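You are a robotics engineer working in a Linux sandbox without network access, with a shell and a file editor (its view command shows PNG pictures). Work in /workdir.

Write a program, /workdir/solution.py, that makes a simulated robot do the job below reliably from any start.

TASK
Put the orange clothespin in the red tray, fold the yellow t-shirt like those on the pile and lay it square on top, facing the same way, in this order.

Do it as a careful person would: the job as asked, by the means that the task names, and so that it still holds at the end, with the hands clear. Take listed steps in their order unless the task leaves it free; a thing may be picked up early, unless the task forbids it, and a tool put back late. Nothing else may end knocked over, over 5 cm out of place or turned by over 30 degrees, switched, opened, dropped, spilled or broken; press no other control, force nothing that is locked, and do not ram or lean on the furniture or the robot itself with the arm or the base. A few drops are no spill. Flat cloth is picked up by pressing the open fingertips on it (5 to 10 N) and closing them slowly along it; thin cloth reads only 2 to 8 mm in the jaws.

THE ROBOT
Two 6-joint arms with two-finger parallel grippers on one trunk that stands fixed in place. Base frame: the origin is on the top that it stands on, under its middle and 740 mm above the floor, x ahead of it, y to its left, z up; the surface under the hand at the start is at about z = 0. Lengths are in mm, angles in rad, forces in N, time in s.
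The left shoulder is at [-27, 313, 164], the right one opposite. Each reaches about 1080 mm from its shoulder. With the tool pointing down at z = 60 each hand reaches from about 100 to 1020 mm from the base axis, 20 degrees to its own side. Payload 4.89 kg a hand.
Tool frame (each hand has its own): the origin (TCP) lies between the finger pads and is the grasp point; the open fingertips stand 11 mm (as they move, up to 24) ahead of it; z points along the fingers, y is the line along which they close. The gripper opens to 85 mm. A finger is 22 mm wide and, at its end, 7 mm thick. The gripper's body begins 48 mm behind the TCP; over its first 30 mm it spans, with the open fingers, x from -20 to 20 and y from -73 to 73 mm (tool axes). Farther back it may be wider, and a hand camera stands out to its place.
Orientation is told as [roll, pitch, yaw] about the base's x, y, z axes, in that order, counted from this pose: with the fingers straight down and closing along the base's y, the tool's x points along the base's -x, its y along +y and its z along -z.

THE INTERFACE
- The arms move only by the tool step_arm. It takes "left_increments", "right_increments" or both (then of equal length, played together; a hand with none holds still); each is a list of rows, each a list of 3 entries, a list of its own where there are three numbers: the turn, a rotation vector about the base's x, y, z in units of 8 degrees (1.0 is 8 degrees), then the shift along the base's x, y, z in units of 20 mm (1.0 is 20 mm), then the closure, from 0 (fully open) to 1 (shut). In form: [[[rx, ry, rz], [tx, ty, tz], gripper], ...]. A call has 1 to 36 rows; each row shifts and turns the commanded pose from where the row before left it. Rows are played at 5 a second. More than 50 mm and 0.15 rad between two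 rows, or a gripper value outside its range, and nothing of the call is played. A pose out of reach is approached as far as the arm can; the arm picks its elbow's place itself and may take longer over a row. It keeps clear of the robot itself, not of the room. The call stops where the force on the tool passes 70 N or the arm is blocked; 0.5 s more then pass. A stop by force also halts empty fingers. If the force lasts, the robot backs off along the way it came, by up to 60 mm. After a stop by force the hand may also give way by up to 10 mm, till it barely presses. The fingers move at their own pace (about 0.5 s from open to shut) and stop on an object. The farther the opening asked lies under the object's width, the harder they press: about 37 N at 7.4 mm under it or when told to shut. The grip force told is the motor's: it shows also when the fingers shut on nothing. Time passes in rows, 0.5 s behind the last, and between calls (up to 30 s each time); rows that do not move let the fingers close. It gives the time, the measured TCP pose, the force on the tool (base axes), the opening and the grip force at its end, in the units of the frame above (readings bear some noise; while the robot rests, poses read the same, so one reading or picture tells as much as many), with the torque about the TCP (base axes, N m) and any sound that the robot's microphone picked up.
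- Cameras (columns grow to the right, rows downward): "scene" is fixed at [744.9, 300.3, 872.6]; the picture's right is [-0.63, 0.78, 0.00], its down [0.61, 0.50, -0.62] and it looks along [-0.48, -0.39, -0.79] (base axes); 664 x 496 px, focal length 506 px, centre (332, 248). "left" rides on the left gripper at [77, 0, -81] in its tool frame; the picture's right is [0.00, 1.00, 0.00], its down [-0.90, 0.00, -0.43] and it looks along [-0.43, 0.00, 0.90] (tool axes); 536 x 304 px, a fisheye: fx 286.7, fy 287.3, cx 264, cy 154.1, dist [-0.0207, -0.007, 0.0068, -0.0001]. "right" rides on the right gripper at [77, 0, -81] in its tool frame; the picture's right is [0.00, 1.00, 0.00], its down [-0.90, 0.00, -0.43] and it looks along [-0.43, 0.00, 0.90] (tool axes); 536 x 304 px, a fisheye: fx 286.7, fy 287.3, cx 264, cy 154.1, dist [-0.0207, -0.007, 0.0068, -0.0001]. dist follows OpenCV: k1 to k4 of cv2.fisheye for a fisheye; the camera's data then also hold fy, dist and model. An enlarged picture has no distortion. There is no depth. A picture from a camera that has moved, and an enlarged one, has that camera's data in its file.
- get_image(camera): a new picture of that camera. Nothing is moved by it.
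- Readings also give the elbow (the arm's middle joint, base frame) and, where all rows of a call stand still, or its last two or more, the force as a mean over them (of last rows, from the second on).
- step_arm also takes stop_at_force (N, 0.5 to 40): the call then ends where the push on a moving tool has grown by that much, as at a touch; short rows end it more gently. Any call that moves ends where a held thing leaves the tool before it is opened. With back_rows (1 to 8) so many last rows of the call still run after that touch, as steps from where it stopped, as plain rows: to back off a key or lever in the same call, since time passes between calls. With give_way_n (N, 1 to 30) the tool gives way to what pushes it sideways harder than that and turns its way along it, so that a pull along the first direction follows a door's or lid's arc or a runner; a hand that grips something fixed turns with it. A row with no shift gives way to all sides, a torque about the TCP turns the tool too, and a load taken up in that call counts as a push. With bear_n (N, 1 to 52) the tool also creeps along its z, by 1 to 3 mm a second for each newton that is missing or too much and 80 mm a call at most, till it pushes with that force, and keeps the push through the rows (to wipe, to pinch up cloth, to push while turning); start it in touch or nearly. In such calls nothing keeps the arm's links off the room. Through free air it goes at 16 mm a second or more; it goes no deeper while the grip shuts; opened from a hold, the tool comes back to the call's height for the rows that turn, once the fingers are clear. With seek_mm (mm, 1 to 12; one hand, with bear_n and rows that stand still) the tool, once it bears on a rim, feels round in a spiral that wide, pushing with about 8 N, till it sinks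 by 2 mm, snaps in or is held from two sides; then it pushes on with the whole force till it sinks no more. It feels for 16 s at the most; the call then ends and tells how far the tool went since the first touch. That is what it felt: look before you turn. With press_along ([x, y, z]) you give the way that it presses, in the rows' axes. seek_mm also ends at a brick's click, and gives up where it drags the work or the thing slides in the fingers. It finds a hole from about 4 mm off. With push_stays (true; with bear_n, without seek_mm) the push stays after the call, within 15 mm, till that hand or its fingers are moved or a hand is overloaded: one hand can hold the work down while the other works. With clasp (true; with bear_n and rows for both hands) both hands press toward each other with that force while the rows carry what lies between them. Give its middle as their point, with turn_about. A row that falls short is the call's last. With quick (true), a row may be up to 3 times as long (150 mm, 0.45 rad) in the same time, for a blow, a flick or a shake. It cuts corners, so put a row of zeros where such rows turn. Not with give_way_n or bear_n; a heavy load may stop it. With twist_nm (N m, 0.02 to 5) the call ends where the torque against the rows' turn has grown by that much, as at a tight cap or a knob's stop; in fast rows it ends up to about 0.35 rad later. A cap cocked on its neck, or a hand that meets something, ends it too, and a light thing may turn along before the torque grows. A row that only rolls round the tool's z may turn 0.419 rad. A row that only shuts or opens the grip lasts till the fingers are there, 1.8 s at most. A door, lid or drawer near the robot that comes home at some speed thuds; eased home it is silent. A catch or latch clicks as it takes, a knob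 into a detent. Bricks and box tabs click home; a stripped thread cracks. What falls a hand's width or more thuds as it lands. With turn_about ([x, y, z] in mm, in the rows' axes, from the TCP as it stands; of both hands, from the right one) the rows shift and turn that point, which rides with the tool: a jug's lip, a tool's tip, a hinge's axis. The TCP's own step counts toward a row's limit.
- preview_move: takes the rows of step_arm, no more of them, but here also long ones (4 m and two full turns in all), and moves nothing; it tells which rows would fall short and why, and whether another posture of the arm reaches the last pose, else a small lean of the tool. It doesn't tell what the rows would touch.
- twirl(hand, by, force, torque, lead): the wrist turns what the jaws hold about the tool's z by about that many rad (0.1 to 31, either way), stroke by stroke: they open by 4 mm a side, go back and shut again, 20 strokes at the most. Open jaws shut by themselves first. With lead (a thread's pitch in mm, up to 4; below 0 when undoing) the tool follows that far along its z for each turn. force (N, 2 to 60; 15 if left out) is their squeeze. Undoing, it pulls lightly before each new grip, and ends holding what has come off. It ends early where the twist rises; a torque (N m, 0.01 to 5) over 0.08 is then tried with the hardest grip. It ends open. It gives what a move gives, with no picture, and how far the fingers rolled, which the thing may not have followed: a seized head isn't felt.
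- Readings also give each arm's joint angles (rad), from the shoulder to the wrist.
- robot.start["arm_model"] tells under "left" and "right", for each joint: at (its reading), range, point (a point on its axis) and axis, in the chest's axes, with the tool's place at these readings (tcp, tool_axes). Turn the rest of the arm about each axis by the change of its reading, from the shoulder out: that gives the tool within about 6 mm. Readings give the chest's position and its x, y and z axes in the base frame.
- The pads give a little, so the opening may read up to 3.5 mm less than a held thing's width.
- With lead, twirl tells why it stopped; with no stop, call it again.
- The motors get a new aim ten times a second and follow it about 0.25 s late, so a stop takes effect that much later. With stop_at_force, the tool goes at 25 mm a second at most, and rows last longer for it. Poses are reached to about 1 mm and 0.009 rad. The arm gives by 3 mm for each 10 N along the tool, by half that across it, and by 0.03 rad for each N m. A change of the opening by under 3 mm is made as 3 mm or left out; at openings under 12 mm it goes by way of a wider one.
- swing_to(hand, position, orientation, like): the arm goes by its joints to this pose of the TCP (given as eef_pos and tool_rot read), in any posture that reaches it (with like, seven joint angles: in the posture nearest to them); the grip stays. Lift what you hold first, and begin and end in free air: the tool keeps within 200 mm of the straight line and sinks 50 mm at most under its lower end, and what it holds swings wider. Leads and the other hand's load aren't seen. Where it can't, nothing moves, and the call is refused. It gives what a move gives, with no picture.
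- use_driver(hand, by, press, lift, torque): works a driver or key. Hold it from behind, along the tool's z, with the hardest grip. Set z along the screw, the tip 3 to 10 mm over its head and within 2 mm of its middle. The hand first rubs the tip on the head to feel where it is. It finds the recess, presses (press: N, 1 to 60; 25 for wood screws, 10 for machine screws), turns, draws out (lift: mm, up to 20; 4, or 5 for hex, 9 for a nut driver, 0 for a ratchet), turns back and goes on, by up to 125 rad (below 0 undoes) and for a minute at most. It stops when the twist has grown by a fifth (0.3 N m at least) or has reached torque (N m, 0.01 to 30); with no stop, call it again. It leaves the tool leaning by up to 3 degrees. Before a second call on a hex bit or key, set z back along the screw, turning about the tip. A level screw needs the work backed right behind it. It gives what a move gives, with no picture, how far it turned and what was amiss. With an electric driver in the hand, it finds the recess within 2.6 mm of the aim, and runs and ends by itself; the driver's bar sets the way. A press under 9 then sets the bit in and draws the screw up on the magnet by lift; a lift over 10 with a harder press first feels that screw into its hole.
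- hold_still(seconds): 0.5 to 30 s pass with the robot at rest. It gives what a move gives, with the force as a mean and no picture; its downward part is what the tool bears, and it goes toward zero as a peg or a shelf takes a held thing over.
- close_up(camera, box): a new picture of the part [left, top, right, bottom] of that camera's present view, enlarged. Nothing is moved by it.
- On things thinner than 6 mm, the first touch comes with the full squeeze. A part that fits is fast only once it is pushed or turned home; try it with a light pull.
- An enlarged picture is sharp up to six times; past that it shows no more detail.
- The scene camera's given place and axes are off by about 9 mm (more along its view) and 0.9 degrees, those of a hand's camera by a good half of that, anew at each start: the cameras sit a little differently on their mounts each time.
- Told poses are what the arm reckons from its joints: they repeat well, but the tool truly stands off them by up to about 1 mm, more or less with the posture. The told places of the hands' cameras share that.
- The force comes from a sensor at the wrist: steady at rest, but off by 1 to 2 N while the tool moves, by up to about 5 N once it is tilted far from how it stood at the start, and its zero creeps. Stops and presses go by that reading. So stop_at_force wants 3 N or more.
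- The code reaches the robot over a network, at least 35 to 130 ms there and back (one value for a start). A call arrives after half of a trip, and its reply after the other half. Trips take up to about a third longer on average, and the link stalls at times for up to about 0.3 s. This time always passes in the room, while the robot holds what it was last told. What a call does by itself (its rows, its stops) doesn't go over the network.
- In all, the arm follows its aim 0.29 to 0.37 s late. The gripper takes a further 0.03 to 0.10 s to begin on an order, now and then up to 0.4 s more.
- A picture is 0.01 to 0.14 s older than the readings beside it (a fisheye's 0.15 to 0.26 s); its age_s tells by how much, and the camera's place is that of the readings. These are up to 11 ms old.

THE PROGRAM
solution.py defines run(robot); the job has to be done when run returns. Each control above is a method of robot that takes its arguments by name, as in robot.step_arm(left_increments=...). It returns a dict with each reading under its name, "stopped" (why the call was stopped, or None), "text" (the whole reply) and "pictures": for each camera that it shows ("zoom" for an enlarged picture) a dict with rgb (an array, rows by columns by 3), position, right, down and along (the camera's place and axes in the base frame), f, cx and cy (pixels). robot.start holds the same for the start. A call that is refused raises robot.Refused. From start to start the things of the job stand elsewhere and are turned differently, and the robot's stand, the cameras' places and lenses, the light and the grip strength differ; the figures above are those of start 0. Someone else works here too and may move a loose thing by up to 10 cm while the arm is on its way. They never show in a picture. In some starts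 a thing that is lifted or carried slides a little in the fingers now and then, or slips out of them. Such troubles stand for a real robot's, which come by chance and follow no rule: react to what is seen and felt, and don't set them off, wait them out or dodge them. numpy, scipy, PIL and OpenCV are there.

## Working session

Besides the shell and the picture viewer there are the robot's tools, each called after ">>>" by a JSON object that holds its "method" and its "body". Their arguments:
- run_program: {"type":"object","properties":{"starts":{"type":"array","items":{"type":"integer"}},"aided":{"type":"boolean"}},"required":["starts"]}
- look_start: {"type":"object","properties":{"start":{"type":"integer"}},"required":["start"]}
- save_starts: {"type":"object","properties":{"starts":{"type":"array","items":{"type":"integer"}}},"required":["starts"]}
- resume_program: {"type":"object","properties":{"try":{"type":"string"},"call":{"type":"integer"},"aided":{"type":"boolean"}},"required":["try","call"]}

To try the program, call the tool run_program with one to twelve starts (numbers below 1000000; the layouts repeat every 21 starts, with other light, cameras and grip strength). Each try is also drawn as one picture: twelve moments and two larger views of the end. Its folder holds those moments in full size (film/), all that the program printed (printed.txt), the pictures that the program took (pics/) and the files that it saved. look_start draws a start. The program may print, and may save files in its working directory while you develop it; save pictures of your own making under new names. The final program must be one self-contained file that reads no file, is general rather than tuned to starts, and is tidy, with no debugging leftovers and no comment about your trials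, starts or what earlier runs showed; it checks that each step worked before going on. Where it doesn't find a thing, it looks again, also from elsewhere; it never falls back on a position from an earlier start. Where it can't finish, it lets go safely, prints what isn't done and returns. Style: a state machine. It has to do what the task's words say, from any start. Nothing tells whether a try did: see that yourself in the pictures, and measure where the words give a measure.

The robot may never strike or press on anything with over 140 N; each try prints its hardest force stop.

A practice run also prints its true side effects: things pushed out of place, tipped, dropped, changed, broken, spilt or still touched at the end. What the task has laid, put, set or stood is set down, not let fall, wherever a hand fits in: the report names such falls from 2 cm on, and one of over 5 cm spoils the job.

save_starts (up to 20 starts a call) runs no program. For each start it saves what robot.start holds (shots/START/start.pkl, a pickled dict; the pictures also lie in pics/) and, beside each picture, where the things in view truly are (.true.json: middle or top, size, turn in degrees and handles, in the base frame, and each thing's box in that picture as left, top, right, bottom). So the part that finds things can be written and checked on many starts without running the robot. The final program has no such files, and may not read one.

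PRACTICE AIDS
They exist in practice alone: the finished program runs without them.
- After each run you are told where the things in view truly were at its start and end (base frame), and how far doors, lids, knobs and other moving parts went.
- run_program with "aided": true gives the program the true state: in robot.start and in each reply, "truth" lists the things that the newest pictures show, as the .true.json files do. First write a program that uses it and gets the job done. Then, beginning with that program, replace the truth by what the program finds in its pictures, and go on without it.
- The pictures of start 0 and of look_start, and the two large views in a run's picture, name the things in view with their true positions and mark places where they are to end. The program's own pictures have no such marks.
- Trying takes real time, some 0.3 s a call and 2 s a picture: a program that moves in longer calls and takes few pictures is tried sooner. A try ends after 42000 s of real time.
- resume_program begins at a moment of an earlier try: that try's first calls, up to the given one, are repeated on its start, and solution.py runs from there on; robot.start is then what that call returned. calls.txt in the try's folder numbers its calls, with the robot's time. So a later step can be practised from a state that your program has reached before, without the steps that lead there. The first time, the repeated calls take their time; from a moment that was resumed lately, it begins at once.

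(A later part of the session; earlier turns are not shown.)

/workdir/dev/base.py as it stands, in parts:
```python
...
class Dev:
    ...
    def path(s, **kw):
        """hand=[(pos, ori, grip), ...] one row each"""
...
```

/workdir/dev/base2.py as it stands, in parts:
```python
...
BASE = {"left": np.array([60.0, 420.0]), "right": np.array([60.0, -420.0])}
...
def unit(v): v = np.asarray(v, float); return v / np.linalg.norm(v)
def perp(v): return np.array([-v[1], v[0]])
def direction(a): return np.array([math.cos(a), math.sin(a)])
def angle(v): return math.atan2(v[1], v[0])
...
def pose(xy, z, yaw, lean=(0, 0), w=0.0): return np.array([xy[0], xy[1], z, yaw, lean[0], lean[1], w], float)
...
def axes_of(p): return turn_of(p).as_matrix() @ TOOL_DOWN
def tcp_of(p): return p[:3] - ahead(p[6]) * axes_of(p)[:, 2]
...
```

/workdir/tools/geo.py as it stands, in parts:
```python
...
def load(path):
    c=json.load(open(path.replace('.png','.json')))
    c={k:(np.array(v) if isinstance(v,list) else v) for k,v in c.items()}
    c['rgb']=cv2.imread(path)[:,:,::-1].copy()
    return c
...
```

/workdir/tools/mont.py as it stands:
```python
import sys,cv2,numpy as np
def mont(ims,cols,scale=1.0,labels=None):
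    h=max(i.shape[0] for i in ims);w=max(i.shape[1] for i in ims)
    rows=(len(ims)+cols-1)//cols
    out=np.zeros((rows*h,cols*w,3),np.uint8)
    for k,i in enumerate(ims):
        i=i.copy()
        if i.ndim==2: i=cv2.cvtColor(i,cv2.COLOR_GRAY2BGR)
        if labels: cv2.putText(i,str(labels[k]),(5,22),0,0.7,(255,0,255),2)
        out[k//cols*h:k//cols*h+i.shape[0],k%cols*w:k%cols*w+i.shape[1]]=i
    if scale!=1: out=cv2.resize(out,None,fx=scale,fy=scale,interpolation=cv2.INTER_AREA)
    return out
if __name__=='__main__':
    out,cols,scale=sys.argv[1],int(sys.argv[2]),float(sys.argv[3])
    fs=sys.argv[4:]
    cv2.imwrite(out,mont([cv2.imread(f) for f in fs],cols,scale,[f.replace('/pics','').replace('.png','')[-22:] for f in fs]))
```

View /workdir/view/a.png

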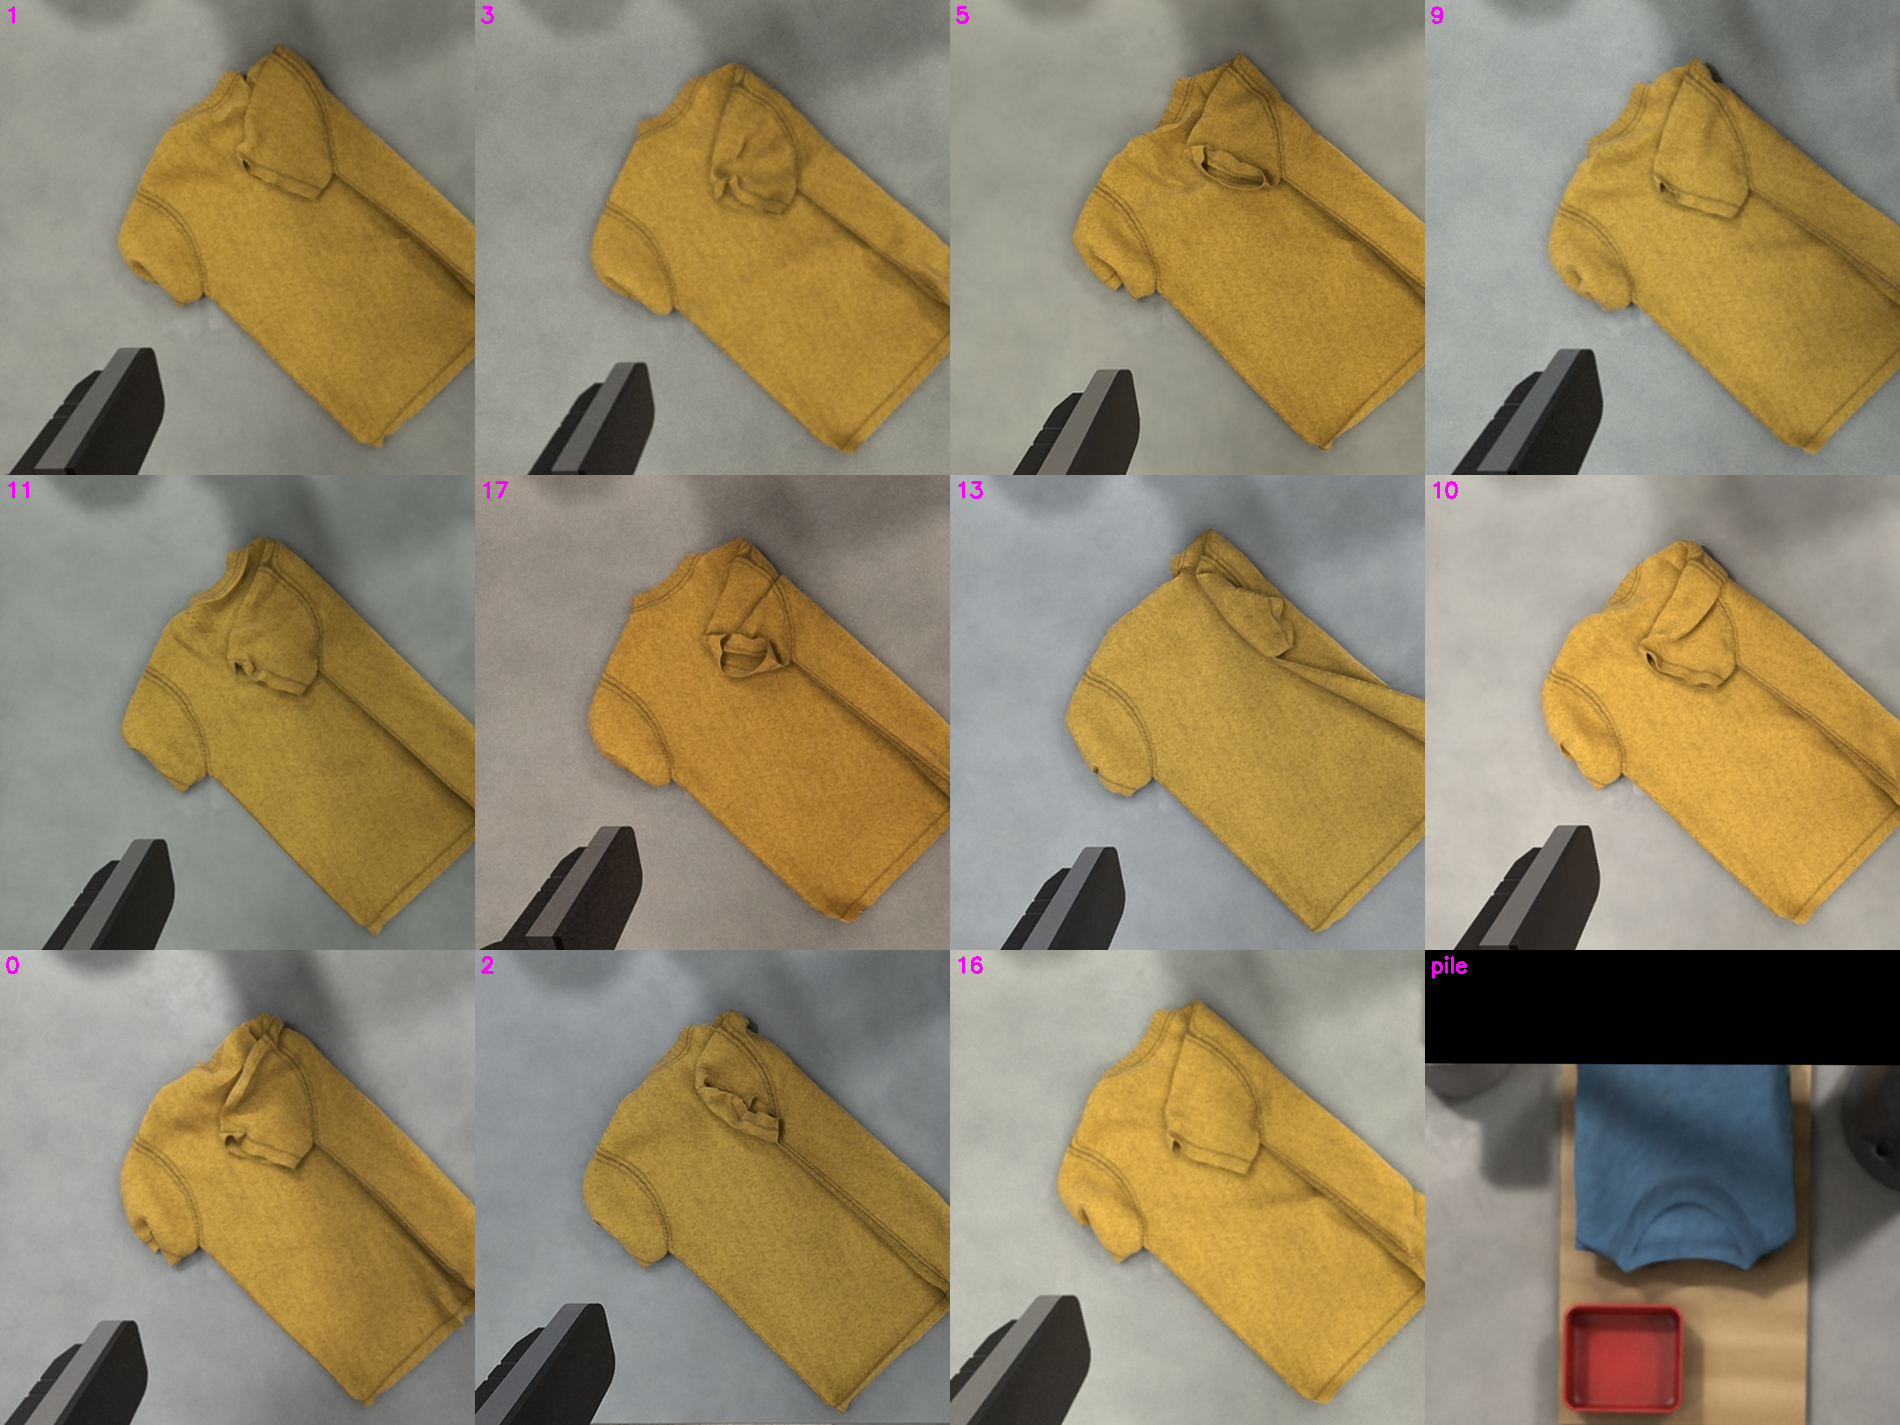

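```bash
cd /workdir && python3 - <<'E'
import pickle,numpy as np
s=pickle.load(open('shots/0/start.pkl','rb'))
print([k for k in s])
for h in ('left','right'):
    m=s['arm_model'][h]
    print(h)
    for k,v in m.items():
        if isinstance(v,list) and isinstance(v[0],dict):
            for j in v: print('  ',j)
        else: print('  ',k,v)
print(s['text'][:1500])
E
grep -h "folded blue" runs/00*/log.txt | cut -c1-170; grep -h "board" runs/004_start4/*.txt | cut -c1-400 | head
```

```text
['stopped', 'text', 't', 'left_eef_pos', 'left_tool_rot', 'left_wrist_force', 'left_torque', 'left_grip_width', 'left_finger_force', 'left_joint angles', 'left_elbow', 'right_eef_pos', 'right_tool_rot', 'right_wrist_force', 'right_torque', 'right_grip_width', 'right_finger_force', 'right_joint angles', 'right_elbow', 'chest position', 'chest axes', 'pictures', 'arm_model']
left
   at [0.6826, 0.09338, 0.0, 1.45019, 1.54427, 1.57062, 0.68242]
   range [[-2.96706, 2.96706], [-1.65806, 1.95477], [0.0, 0.0], [0.03491, 2.86234], [-1.15192, 4.76475], [-2.96706, 2.96706], [-3.05433, 3.05433]]
   point [[60.0, 420.0, 0.0], [-27.1, 312.9, 0.0], [-27.1, 312.9, 0.0], [86.3, 389.6, 423.2], [390.4, 142.4, 433.8], [310.3, 43.8, 433.8], [387.9, -19.3, 333.9]]
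   axis [[0.0, 0.0, -1.0], [0.6308, 0.7759, 0.0], [0.0, 0.0, 0.0], [0.6308, 0.7759, 0.0], [-0.6308, -0.7759, 0.0], [0.7759, -0.6308, 0.0006], [-0.0004, 0.0005, 1.0]]
   slides [False, False, False, False, False, False, False]
   tcp [388.0, -19.4, 191.8]
   tool_axes [[-1.0, 0.0002, -0.0004], [0.0002, 1.0, -0.0005], [0.0004, -0.0005, -1.0]]
right
   at [-0.54262, -0.17663, 0.0, 1.82561, 1.65003, 1.56923, -0.5414]
   range [[-2.96706, 2.96706], [-1.65806, 1.95477], [0.0, 0.0], [0.03491, 2.86234], [-1.15192, 4.76475], [-2.96706, 2.96706], [-3.05433, 3.05433]]
   point [[60.0, -420.0, 0.0], [131.3, -301.8, 0.0], [131.3, -301.8, 0.0], [-0.3, -375.5, 418.4], [334.4, -577.2, 387.8], [399.9, -468.5, 387.8], [485.7, -520.0, 287.9]]
   axis [[0.0, 0.0, 1.0], [0.5163, 0.8564, 0.0], [0.0, 0.0, 0.0], [0.5163, 0.8564, 0.0], [-0.5163, -0.8564, 0.0], [-0.8564, 0.5163, -0.0011], [0.0018, 0.0008, -1.0]]
   slides [False, False, False, False, False, False, False]
   tcp [486.0, -519.9, 145.9]
   tool_axes [[-1.0, 0.0011, -0.0018], [0.0011, 1.0, 0.0008], [0.0018, 0.0008, -1.0]]
t: 0.0
left_eef_pos: [387.9, -19.4, 355.8]
left_tool_rot: [0.0, 0.0, 0.0]
left_wrist_force: [0.0, 0.0, 0.0]
left_torque: [0.0, 0.0, 0.0]
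left_grip_width: 85.2
left_finger_force: 0.1
left_joint angles: [0.682, 0.094, 0.0, 1.45, 1.545, 1.571, 0.682]
left_elbow: [85.9, 390.1, 587.0]
right_eef_pos: [485.9, -520.0, 310.0]
right_tool_rot: [0.0, -0.001, -0.001]
right_wrist_force: [0.0, 0.0, 0.0]
right_torque: [0.0, 0.0, 0.0]
right_grip_width: 85.2
right_finger_force: 0.1
right_joint angles: [-0.543, -0.176, 0.0, 1.826, 1.649, 1.569, -0.541]
right_elbow: [0.1, -375.2, 581.9]
chest position: [-0.1, -0.0, 164.1]
chest axes: [[1.0, 0.0, 0.0], [0.0, 1.0, 0.0], [0.0, 0.0, 1.0]]
[15] [160. 205.] {'name': 'folded blue t-shirt', 'centre': [105.0, 202.0, 42.0], 'size': [189.0, 229.0, 21.0], 'yaw': -89.0, 'tilt': 0, 'foot_top_z': [32.0, 53.0]}
[15] [157. 199.] {'name': 'folded blue t-shirt', 'centre': [102.0, 195.0, 42.0], 'size': [189.0, 229.0, 21.0], 'yaw': -88.0, 'tilt': 0, 'foot_top_z': [32.0, 53.0]}
[15] [160. 205.] {'name': 'folded blue t-shirt', 'centre': [105.0, 202.0, 42.0], 'size': [189.0, 229.0, 21.0], 'yaw': -89.0, 'tilt': 0, 'foot_top_z': [32.0, 53.0]}
[14] [159. 195.] {'name': 'folded blue t-shirt', 'centre': [104.0, 192.0, 42.0], 'size': [189.0, 229.0, 21.0], 'yaw': -89.0, 'tilt': 0, 'foot_top_z': [32.0, 53.0]}
[15] [153. 203.] {'name': 'folded blue t-shirt', 'centre': [98.0, 199.0, 42.0], 'size': [189.0, 229.0, 21.0], 'yaw': -88.0, 'tilt': 0, 'foot_top_z': [32.0, 53.0]}
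[14] [159. 197.] {'name': 'folded blue t-shirt', 'centre': [104.0, 198.0, 42.0], 'size': [189.0, 229.0, 21.0], 'yaw': -93.0, 'tilt': 0, 'foot_top_z': [32.0, 53.0]}
[15] [159. 187.] {'name': 'folded blue t-shirt', 'centre': [104.0, 183.0, 42.0], 'size': [189.0, 229.0, 21.0], 'yaw': -88.0, 'tilt': 0, 'foot_top_z': [32.0, 53.0]}
[15] [141. 213.] {'name': 'folded blue t-shirt', 'centre': [86.0, 216.0, 42.0], 'size': [189.0, 229.0, 21.0], 'yaw': -95.0, 'tilt': 0, 'foot_top_z': [32.0, 53.0]}
[15] [160. 205.] {'name': 'folded blue t-shirt', 'centre': [105.0, 202.0, 42.0], 'size': [189.0, 229.0, 21.0], 'yaw': -89.0, 'tilt': 0, 'foot_top_z': [32.0, 53.0]}
[14] [160. 205.] {'name': 'folded blue t-shirt', 'centre': [105.0, 202.0, 42.0], 'size': [189.0, 229.0, 21.0], 'yaw': -89.0, 'tilt': 0, 'foot_top_z': [32.0, 53.0]}
[14] [156. 181.] {'name': 'folded blue t-shirt', 'centre': [101.0, 181.0, 42.0], 'size': [189.0, 229.0, 21.0], 'yaw': -91.0, 'tilt': 0, 'foot_top_z': [32.0, 53.0]}
```

```bash
cd /workdir && python3 tools/mont.py view/a.png 3 0.95 runs/006_start16/pics/032_scene.png runs/006_start16/pics/078_scene.png runs/006_start16/pics/080_scene.png runs/006_start0/pics/076_scene.png runs/006_start0/pics/079_scene.png runs/006_start0/pics/081_scene.png shots/4/pics/000_scene.png shots/6/pics/000_scene.png runs/006_start4/pics/002_zoom.png
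```

```text
(no output)
```

View /workdir/view/a.png

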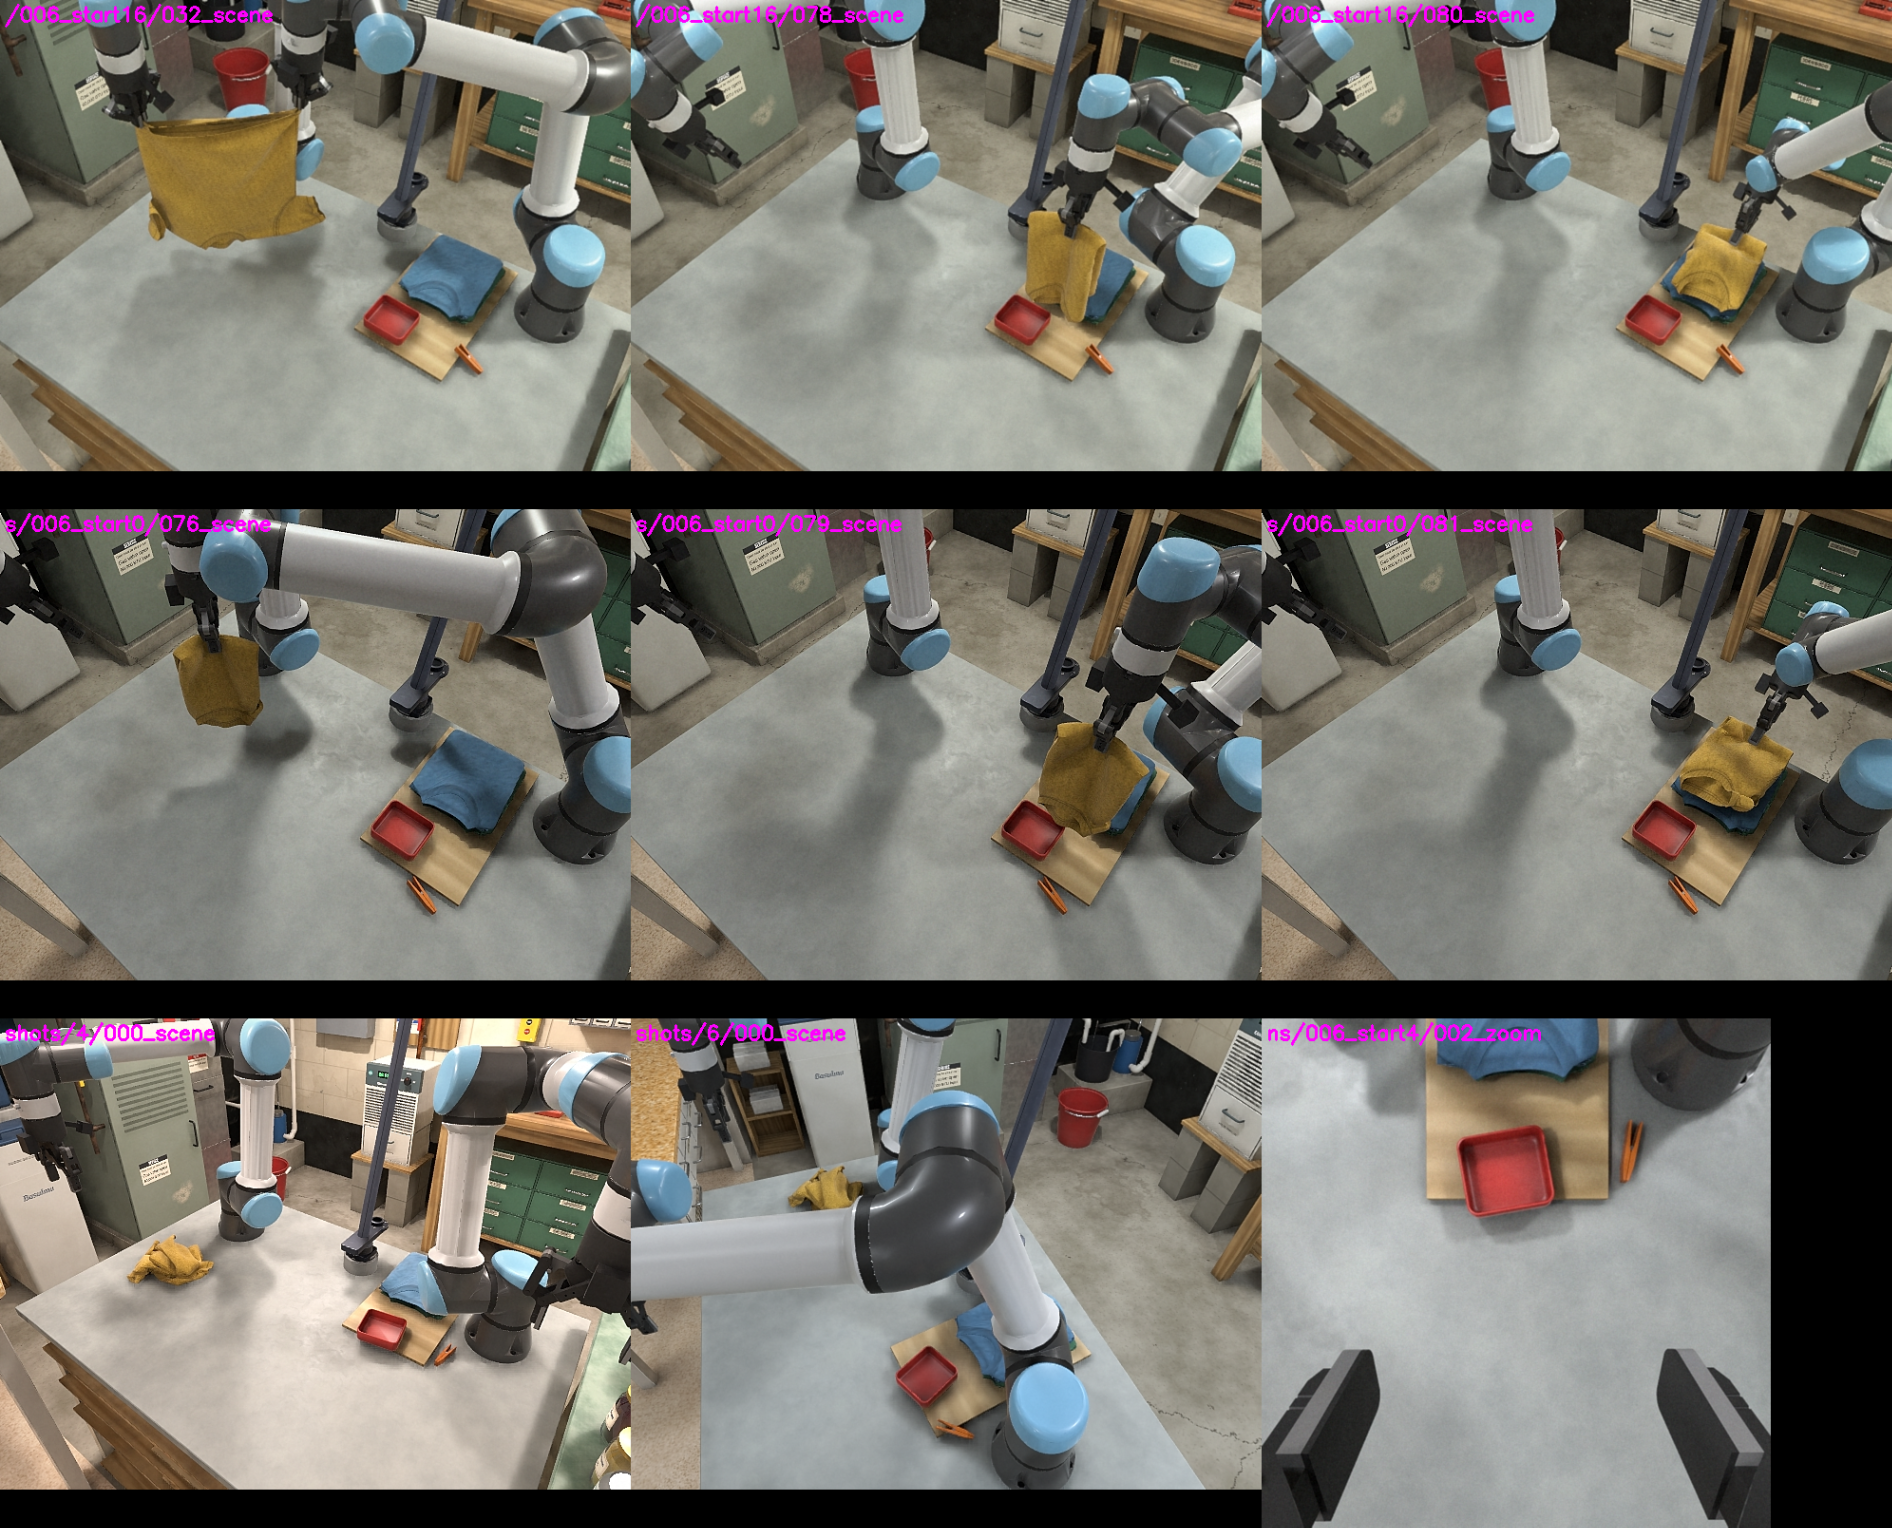

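```bash
cd /workdir
cat > tools/kin.py <<'E'
import math,numpy as np,sys
sys.path.insert(0,'/workdir/dev')
from base2 import *
def ik(h,p):
    A=axes_of(p); tcp=tcp_of(p); z=A[:,2]; W=tcp-242*z
    d=W[:2]-BASE[h]; r=np.linalg.norm(d)
    if r<134.5: return None
    s=1 if h=='left' else -1
    hd=angle(d)+s*math.asin(134/r); f=np.array([*direction(hd),0]); lat=np.array([*(-s*perp(f)),0]); up=np.array([0,0,1.])
    a5=np.cross(lat,z); 
    if np.linalg.norm(a5)<0.15: return None
    a5=unit(a5)*np.sign(np.cross(lat,-up)@f)
    S=np.array([*BASE[h],164.]); W2=W-100*a5
    a,b=(W2-S)@f,(W2-S)@up; D=math.hypot(a,b)
    if D>816: return None
    el=math.acos(np.clip((D*D-425**2-392**2)/(2*425*392),-1,1))
    if el>2.86: return None
    q2=math.atan2(a,b)-math.atan2(392*math.sin(el),425+392*math.cos(el))
    if q2<-1.65: return None
    E=S+425*(math.sin(q2)*f+math.cos(q2)*up); W1=W2-127*lat
    cam=tcp+A@np.array([77,0,-81.])
    caps={'base':(S-164*up,S+10*up,62),'link':(S,S+145*lat,58),'upper':(S+138*lat,E+138*lat,50),'elbow':(E,E+145*lat,58),'fore':(E+7*lat,W1,42),
     'w1':(W1-10*lat,W2,42),'w2':(W2-15*a5,W,42),'w3':(W-15*z,tcp-85*z,42),'fing':(tcp-60*z,tcp+10*z,22),'cam':(tcp-100*z,cam,24),
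     'kn':(tcp-55*z-(20+p[6]*.4)*A[:,1],tcp-55*z+(20+p[6]*.4)*A[:,1],20)}
    return dict(hd=hd,q2=q2,el=el,caps=caps,D=D)
def segd(a,b):
    t=np.linspace(0,1,25)[:,None];P=a[0]+t*(a[1]-a[0]);d=b[1]-b[0]
    k=np.clip((P-b[0])@d/(d@d),0,1)[:,None]
    return np.linalg.norm(P-b[0]-k*d,axis=1).min()-a[2]-b[2]
POLE=(np.array([-25,0,0.]),np.array([-25,0,1200.]),30)
def clear(ps):
    K={h:ik(h,p) for h,p in ps.items()}
    if any(k is None for k in K.values()): return {'IK':[h for h,k in K.items() if k is None]},K
    o={}
    if len(K)==2: o['arms']=min((round(segd(a,b)),n,m) for n,a in K['left']['caps'].items() for m,b in K['right']['caps'].items())
    for h,k in K.items():
        c=k['caps']
        o[h[0]+'pole']=min((round(segd(a,POLE)) if False else round(segd(a,POLE)),n) for n,a in c.items())
        o[h[0]+'self']=min((round(segd(c[n],c[m])),n,m) for n in('w1','w2','w3','fing','cam','kn') for m in('base','link','upper')+(('fore',) if n in('cam','fing','kn') else ()))
        o[h[0]+'hd']=round(math.degrees(k['hd']));o[h[0]+'D']=round(k['D'])
    return o,K
def cloth_clear(K,P):
    best=(999,'')
    for h,k in K.items():
        for n in('base','link','upper'):
            a,b,r=k['caps'][n];d=b-a;t=np.clip((P-a)@d/(d@d),0,1)[:,None]
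            best=min(best,(round(np.linalg.norm(P-a-t*d,axis=1).min()-r),h[0]+n))
    return best
E
cat > /tmp/k1.py <<'E'
import sys;sys.path.insert(0,'/workdir/tools')
from kin import *
print({k:v for k,v in ik('left',pose((388,-19.4),356-11,0,w=85)).items() if k!='caps'},{k:v for k,v in ik('right',pose((486,-520),310-11,0,w=85)).items() if k!='caps'})
def rp(xy,z,yaw,roll,pitch,f):
    v=perp(f); up=Rotation.from_rotvec(pitch*np.array([*v,0])).apply(np.array([*(-math.sin(roll)*v),math.cos(roll)]))
    return pose(xy,z,yaw,unit(up[:2]+1e-9)*math.acos(up[2]))
for pc in ((105,202),(86,216),(101,181),(-20,215),(-20,240)):
  print('PILE',pc);pc=np.array(pc,float);f=direction(0);v=perp(f)
  for d,z in ((-115,290),(-85,260),(-20,200),(40,135),(85,72)):
    xr=pc[0]+d
    pr=max(0.45,math.asin(min(.95,max(0,(120-xr)/266))))
    ps={'left':rp(pc+d*f+68*v,z,-1.57,0.5,0.0,f),'right':rp(pc+d*f-68*v,z,1.57,0.1,pr,f)}
    o,K=clear(ps)
    if 'IK' in o: print(o);continue
    L=190-(z-55); P=[[*(pc+d*f+s*v),zz] for s in np.linspace(-92,92,9) for zz in np.linspace(60,z,8)]+[[*(pc+dd*f+s*v),90] for s in np.linspace(-80,80,9) for dd in np.linspace(-100,max(d,-100),6)]
    print(d,z,round(pr,2),o,cloth_clear(K,np.array(P)))
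E
python3 /tmp/k1.py
```

```text
{'hd': -0.6826741262755853, 'q2': 0.0938967138107194, 'el': 1.4490736567280769, 'D': 612.1657568582245} {'hd': -0.5417973988408747, 'q2': -0.1756308610255295, 'el': 1.8241272789899887, 'D': 500.77848404610666}
PILE (105, 202)
-115 290 0.51 {'arms': (15, 'w3', 'w3'), 'lpole': (64, 'w3'), 'lself': (105, 'cam', 'fore'), 'lhd': -76, 'lD': 438, 'rpole': (25, 'cam'), 'rself': (173, 'cam', 'fore'), 'rhd': 69, 'rD': 553} (48, 'llink')
-85 260 0.45 {'arms': (10, 'w3', 'w3'), 'lpole': (71, 'w3'), 'lself': (92, 'fing', 'link'), 'lhd': -70, 'lD': 407, 'rpole': (44, 'w2'), 'rself': (168, 'cam', 'fore'), 'rhd': 67, 'rD': 539} (47, 'llink')
-20 200 0.45 {'arms': (10, 'w3', 'w3'), 'lpole': (102, 'w3'), 'lself': (72, 'fing', 'link'), 'lhd': -56, 'lD': 346, 'rpole': (98, 'w2'), 'rself': (165, 'cam', 'fore'), 'rhd': 61, 'rD': 517} (54, 'llink')
40 135 0.45 {'arms': (10, 'w3', 'w3'), 'lpole': (145, 'w3'), 'lself': (77, 'cam', 'fore'), 'lhd': -45, 'lD': 291, 'rpole': (149, 'w2'), 'rself': (162, 'cam', 'fore'), 'rhd': 55, 'rD': 504} (37, 'llink')
85 72 0.45 {'arms': (10, 'w3', 'w3'), 'lpole': (174, 'w2'), 'lself': (72, 'cam', 'fore'), 'lhd': -39, 'lD': 251, 'rpole': (133, 'elbow'), 'rself': (160, 'cam', 'fore'), 'rhd': 52, 'rD': 497} (28, 'llink')
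PILE (86, 216)
-115 290 0.59 {'arms': (21, 'w3', 'w3'), 'lpole': (77, 'w3'), 'lself': (106, 'fing', 'link'), 'lhd': -80, 'lD': 436, 'rpole': (26, 'cam'), 'rself': (180, 'cam', 'fore'), 'rhd': 70, 'rD': 558} (37, 'llink')
-85 260 0.46 {'arms': (11, 'w3', 'w3'), 'lpole': (80, 'w3'), 'lself': (81, 'fing', 'link'), 'lhd': -73, 'lD': 403, 'rpole': (33, 'w2'), 'rself': (170, 'cam', 'fore'), 'rhd': 69, 'rD': 547} (32, 'llink')
-20 200 0.45 {'arms': (10, 'w3', 'w3'), 'lpole': (103, 'w3'), 'lself': (53, 'fing', 'link'), 'lhd': -58, 'lD': 340, 'rpole': (84, 'w2'), 'rself': (166, 'cam', 'fore'), 'rhd': 63, 'rD': 524} (40, 'llink')
40 135 0.45 {'arms': (10, 'w3', 'w3'), 'lpole': (140, 'w3'), 'lself': (70, 'fing', 'link'), 'lhd': -46, 'lD': 281, 'rpole': (135, 'w2'), 'rself': (163, 'cam', 'fore'), 'rhd': 58, 'rD': 509} (26, 'llink')
85 72 0.45 {'arms': (10, 'w3', 'w3'), 'lpole': (173, 'w2'), 'lself': (72, 'cam', 'fore'), 'lhd': -39, 'lD': 235, 'rpole': (129, 'elbow'), 'rself': (161, 'cam', 'fore'), 'rhd': 54, 'rD': 501} (19, 'llink')
PILE (101, 181)
-115 290 0.53 {'arms': (16, 'w3', 'w3'), 'lpole': (43, 'w3'), 'lself': (110, 'cam', 'fore'), 'lhd': -78, 'lD': 448, 'rpole': (13, 'cam'), 'rself': (174, 'cam', 'fore'), 'rhd': 68, 'rD': 536} (71, 'llink')
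-85 260 0.45 {'arms': (10, 'w3', 'w3'), 'lpole': (49, 'w3'), 'lself': (105, 'cam', 'fore'), 'lhd': -72, 'lD': 417, 'rpole': (35, 'cam'), 'rself': (168, 'cam', 'fore'), 'rhd': 67, 'rD': 522} (69, 'llink')
-20 200 0.45 {'arms': (10, 'w3', 'w3'), 'lpole': (84, 'w3'), 'lself': (91, 'fing', 'link'), 'lhd': -59, 'lD': 359, 'rpole': (93, 'w2'), 'rself': (164, 'cam', 'fore'), 'rhd': 60, 'rD': 500} (72, 'llink')
40 135 0.45 {'arms': (10, 'w3', 'w3'), 'lpole': (130, 'w3'), 'lself': (81, 'cam', 'fore'), 'lhd': -49, 'lD': 306, 'rpole': (144, 'w2'), 'rself': (161, 'cam', 'fore'), 'rhd': 55, 'rD': 485} (52, 'llink')
85 72 0.45 {'arms': (10, 'w3', 'w3'), 'lpole': (160, 'w2'), 'lself': (75, 'cam', 'fore'), 'lhd': -43, 'lD': 267, 'rpole': (144, 'elbow'), 'rself': (159, 'cam', 'fore'), 'rhd': 51, 'rD': 477} (41, 'llink')
PILE (-20, 215)
-115 290 1.25 {'arms': (61, 'w3', 'fing'), 'lpole': (113, 'w3'), 'lself': (149, 'fing', 'link'), 'lhd': -102, 'lD': 458, 'rpole': (8, 'cam'), 'rself': (213, 'cam', 'fore'), 'rhd': 70, 'rD': 521} (96, 'llink')
-85 260 1.01 {'arms': (52, 'w3', 'kn'), 'lpole': (96, 'w3'), 'lself': (114, 'fing', 'link'), 'lhd': -96, 'lD': 424, 'rpole': (6, 'cam'), 'rself': (203, 'cam', 'fore'), 'rhd': 70, 'rD': 512} (73, 'llink')
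-20 200 0.65 {'arms': (25, 'w3', 'w3'), 'lpole': (77, 'w3'), 'lself': (58, 'fing', 'link'), 'lhd': -82, 'lD': 356, 'rpole': (21, 'cam'), 'rself': (183, 'cam', 'fore'), 'rhd': 69, 'rD': 502} (41, 'llink')
40 135 0.45 {'arms': (10, 'w3', 'w3'), 'lpole': (83, 'w3'), 'lself': (40, 'fing', 'link'), 'lhd': -69, 'lD': 288, 'rpole': (46, 'w2'), 'rself': (168, 'cam', 'fore'), 'rhd': 68, 'rD': 481} (37, 'llink')
85 72 0.45 {'arms': (10, 'w3', 'w3'), 'lpole': (101, 'w3'), 'lself': (29, 'cam', 'link'), 'lhd': -58, 'lD': 229, 'rpole': (83, 'w2'), 'rself': (166, 'cam', 'fore'), 'rhd': 63, 'rD': 465} (33, 'llink')
PILE (-20, 240)
-115 290 1.25 {'arms': (61, 'w3', 'fing'), 'lpole': (133, 'w3'), 'lself': (133, 'fing', 'link'), 'lhd': -103, 'lD': 449, 'rpole': (33, 'cam'), 'rself': (213, 'cam', 'fore'), 'rhd': 71, 'rD': 541} (75, 'llink')
-85 260 1.01 {'arms': (52, 'w3', 'kn'), 'lpole': (119, 'w3'), 'lself': (96, 'fing', 'link'), 'lhd': -97, 'lD': 414, 'rpole': (31, 'cam'), 'rself': (203, 'cam', 'fore'), 'rhd': 70, 'rD': 532} (51, 'llink')
-20 200 0.65 {'arms': (25, 'w3', 'w3'), 'lpole': (102, 'w3'), 'lself': (34, 'fing', 'link'), 'lhd': -82, 'lD': 344, 'rpole': (41, 'w2'), 'rself': (183, 'cam', 'fore'), 'rhd': 70, 'rD': 523} (15, 'llink')
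40 135 0.45 {'arms': (10, 'w3', 'w3'), 'lpole': (107, 'w3'), 'lself': (14, 'fing', 'link'), 'lhd': -66, 'lD': 274, 'rpole': (53, 'w2'), 'rself': (169, 'cam', 'fore'), 'rhd': 69, 'rD': 504} (12, 'llink')
85 72 0.45 {'arms': (10, 'w3', 'w3'), 'lpole': (123, 'w3'), 'lself': (6, 'cam', 'link'), 'lhd': -55, 'lD': 211, 'rpole': (90, 'w2'), 'rself': (166, 'cam', 'fore'), 'rhd': 65, 'rD': 489} (19, 'llink')
```

```bash
cd /workdir && cat runs/006_start0/pics/002_zoom.json; echo; cat runs/006_start0/pics/000_left.json; echo; python3 tools/mont.py view/a.png 6 0.6 runs/006_start0/pics/0{02,05,10,03,07,11}_zoom.png runs/006_start16/pics/0{02,06,10,03,07,11}_zoom.png runs/006_start13/pics/0[01]*_zoom.png
cat > /tmp/c1.py <<'E'
import sys,glob,time;sys.path.insert(0,'/workdir/tools')
from geo import *
from scipy.spatial.transform import Rotation as Ro
from scipy.optimize import least_squares
def feats(c):
    g=cv2.cvtColor(c['rgb'],cv2.COLOR_RGB2GRAY)
    g=cv2.createCLAHE(3,(4,4)).apply(cv2.GaussianBlur(g,(0,0),0.8))
    k,d=cv2.SIFT_create(3000,contrastThreshold=0.01).detectAndCompute(g,None)
    p=np.array([q.pt for q in k]); r=np.c_[(p-[c['cx'],c['cy']])/c['f'],np.ones(len(p))]
    return r/np.linalg.norm(r,axis=1)[:,None],d
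def frame(c,x):
    R=np.array([c['right'],c['down'],c['along']]).T
    return c['position']+R@x[:3],R@Ro.from_rotvec(x[3:]).as_matrix()
def meet(ca,cb,ra,rb,x):
    (pa,Ra),(pb,Rb)=frame(ca,x),frame(cb,x); a=ra@Ra.T;b=rb@Rb.T;n=np.cross(a,b);nn=np.linalg.norm(n,axis=1)
    gap=n@(pb-pa)/nn; t=np.einsum('ij,ij->i',np.cross(pb-pa,b),n)/nn**2
    return gap,pa+a*t[:,None]
for s in (0,1,2,3,5,9,10,11,13,16,17):
  fs=sorted(glob.glob(f'/workdir/runs/006_start{s}/pics/*zoom.png'))[:6]
  for hand in (0,1):
    t0=time.time();C=[load(f) for f in fs[hand::2]];F=[feats(c) for c in C];M=[]
    for i in range(3):
      for j in range(i):
        m=[a for a,b in cv2.BFMatcher().knnMatch(F[i][1],F[j][1],k=2) if a.distance<0.8*b.distance]
        ra=F[i][0][[a.queryIdx for a in m]];rb=F[j][0][[a.trainIdx for a in m]]
        g,P=meet(C[i],C[j],ra,rb,np.zeros(6));ok=(abs(g)<25)&(P[:,2]>-100)&(P[:,2]<160)
        M.append((C[i],C[j],ra[ok],rb[ok]))
    sig=np.array([4,4,4,.007,.007,.007])
    def res(x): return np.concatenate([meet(*m,x*sig)[0]/0.7 for m in M]+[x])
    x=np.zeros(6)
    for sc in (8,3,1): r=least_squares(res,x,loss='cauchy',f_scale=sc);x=r.x
    cov=np.sqrt(np.diag(np.linalg.inv(r.jac.T@r.jac)))*sig
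    Z=np.concatenate([meet(*m,x*sig)[1][abs(meet(*m,x*sig)[0])<1,2] for m in M])
    print(s,hand,[len(m[2]) for m in M],(abs(r.fun)<1.5).sum(),(x*sig)[:3].round(1),np.degrees(x*sig)[3:].round(2),'sd',cov[:3].round(1),np.degrees(cov[3:]).round(2),'z',np.percentile(Z,[10,30,50]).round(0),round(time.time()-t0,1))
E
python3 /tmp/c1.py
```

```text
{"position": [330.2, 201.8, 481.0], "right": [0.0008, 1.0, -0.005], "down": [1.0, -0.0008, 0.0047], "along": [0.0047, -0.0051, -1.0], "f": 407.5, "cx": 267.8, "cy": 268.0, "age_s": 0.19}
{"position": [311.3, -18.7, 437.7], "right": [-0.0009, 1.0, -0.0003], "down": [0.9018, 0.0011, 0.4321], "along": [0.4321, 0.0, -0.9018], "f": 286.7, "cx": 264.0, "cy": 154.1, "fy": 287.3, "dist": [-0.0207, -0.007, 0.0068, -0.0001], "model": "fisheye", "age_s": 0.17}
0 0 [48, 36, 36] 73 [-2.  -1.7  0.1] [-0.23 -0.86  0.49] sd [1.7 1.2 4. ] [0.18 0.24 0.26] z [-23. -15. -10.] 0.4
0 1 [115, 129, 62] 258 [ 5.3 -7.   0.3] [-0.65 -0.27  0.06] sd [0.4 0.4 4. ] [0.06 0.06 0.42] z [ 9. 25. 39.] 0.5
1 0 [74, 46, 77] 139 [-4.8 -1.   0.1] [-0.17 -0.25  0.44] sd [1.1 0.6 4. ] [0.09 0.15 0.17] z [-7.  0.  3.] 0.2
1 1 [78, 75, 78] 204 [0.1 2.1 0.3] [-0.17  0.24 -0.02] sd [0.4 0.4 4. ] [0.07 0.07 0.4 ] z [12. 29. 43.] 0.5
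2 0 [28, 17, 26] 48 [ 0.5 -6.1  0.1] [-0.11  0.1  -2.46] sd [1.6 1.4 4. ] [0.22 0.23 0.3 ] z [ 2.  8. 12.] 0.5
2 1 [106, 81, 30] 195 [ 2.  -0.8 -0.3] [-0.15  0.49  0.03] sd [0.5 0.4 4. ] [0.06 0.07 0.41] z [-4. 29. 50.] 0.5
3 0 [33, 13, 32] 50 [1.2 6.6 0. ] [-0.45 -0.08 -0.34] sd [1.2 1.4 4. ] [0.22 0.18 0.4 ] z [ 0.  9. 12.] 0.5
3 1 [55, 48, 16] 100 [-1.5 -5.3  0.3] [-0.06  0.67  0.01] sd [0.7 0.1 4. ] [0.01 0.09 0.4 ] z [-18.   5.  12.] 0.5
5 0 [38, 33, 44] 70 [-1.4  5.5  0. ] [0.01 0.12 1.12] sd [1.  1.1 4. ] [0.18 0.12 0.23] z [-6.  4. 12.] 0.5
5 1 [114, 78, 30] 196 [-5.3 -2.4  0.3] [ 0. -0.  0.] sd [0.5 0.4 4. ] [0.06 0.07 0.4 ] z [ 8. 24. 45.] 0.4
9 0 [81, 67, 89] 180 [-2.5 -0.4 -0.2] [-0.01  0.08 -0.26] sd [0.9 0.5 4. ] [0.07 0.12 0.14] z [-2.  3.  6.] 0.2
9 1 [36, 43, 30] 85 [-1.9 -0.7  0.8] [-0.32 -0.45  0.03] sd [0.5 0.6 4.2] [0.1  0.07 0.4 ] z [-14.  13.  38.] 0.5
10 0 [66, 43, 92] 117 [ 0.4 -8.   0.4] [-1.05 -0.31  1.92] sd [1.  0.8 4.1] [0.12 0.14 0.18] z [-5.  0.  4.] 0.3
10 1 [131, 62, 90] 261 [-0.7 -0.2 -0. ] [-0.61  0.04 -0.01] sd [0.4 0.4 4. ] [0.06 0.06 0.4 ] z [ 6. 24. 44.] 0.4
11 0 [52, 39, 85] 102 [7.  0.9 0.2] [ 0.22 -0.31  1.7 ] sd [1.5 0.9 4. ] [0.13 0.22 0.26] z [-10.   1.   8.] 0.3
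11 1 [75, 80, 21] 139 [ 5.1 -6.1 -0.6] [-0.05 -0.69 -0.01] sd [0.5 0.5 4.1] [0.08 0.07 0.4 ] z [ 1. 14. 26.] 0.5
13 0 [40, 32, 38] 59 [-4.  -4.   0.2] [-0.12 -0.21  0.83] sd [1.5 1.1 4. ] [0.15 0.22 0.28] z [-25.  -8.  -5.] 0.5
13 1 [100, 77, 34] 189 [ 3.5 -7.1 -0.2] [-0.21 -0.47 -0.03] sd [0.4 0.5 4. ] [0.07 0.05 0.4 ] z [ 0. 14. 31.] 0.5
16 0 [48, 33, 50] 78 [0.2 3.1 0. ] [-0.03 -0.25  1.37] sd [1.4 1.3 4. ] [0.18 0.2  0.29] z [-21. -15.  -9.] 0.5
16 1 [82, 57, 8] 131 [ 2.3  1.9 -0. ] [-0.59  0.13  0.01] sd [0.5 0.5 4. ] [0.08 0.07 0.4 ] z [ 3. 26. 48.] 0.4
17 0 [65, 42, 71] 130 [-3.3 -1.2 -0.1] [-0.37  0.28  0.05] sd [0.8 0.7 4. ] [0.11 0.12 0.16] z [-7. -1.  2.] 0.3
17 1 [109, 66, 99] 238 [ 4.4 -1.4 -0.4] [-0.22 -0.43 -0.  ] sd [0.2 0.1 4. ] [0.01 0.03 0.4 ] z [ 7. 21. 38.] 0.5
```

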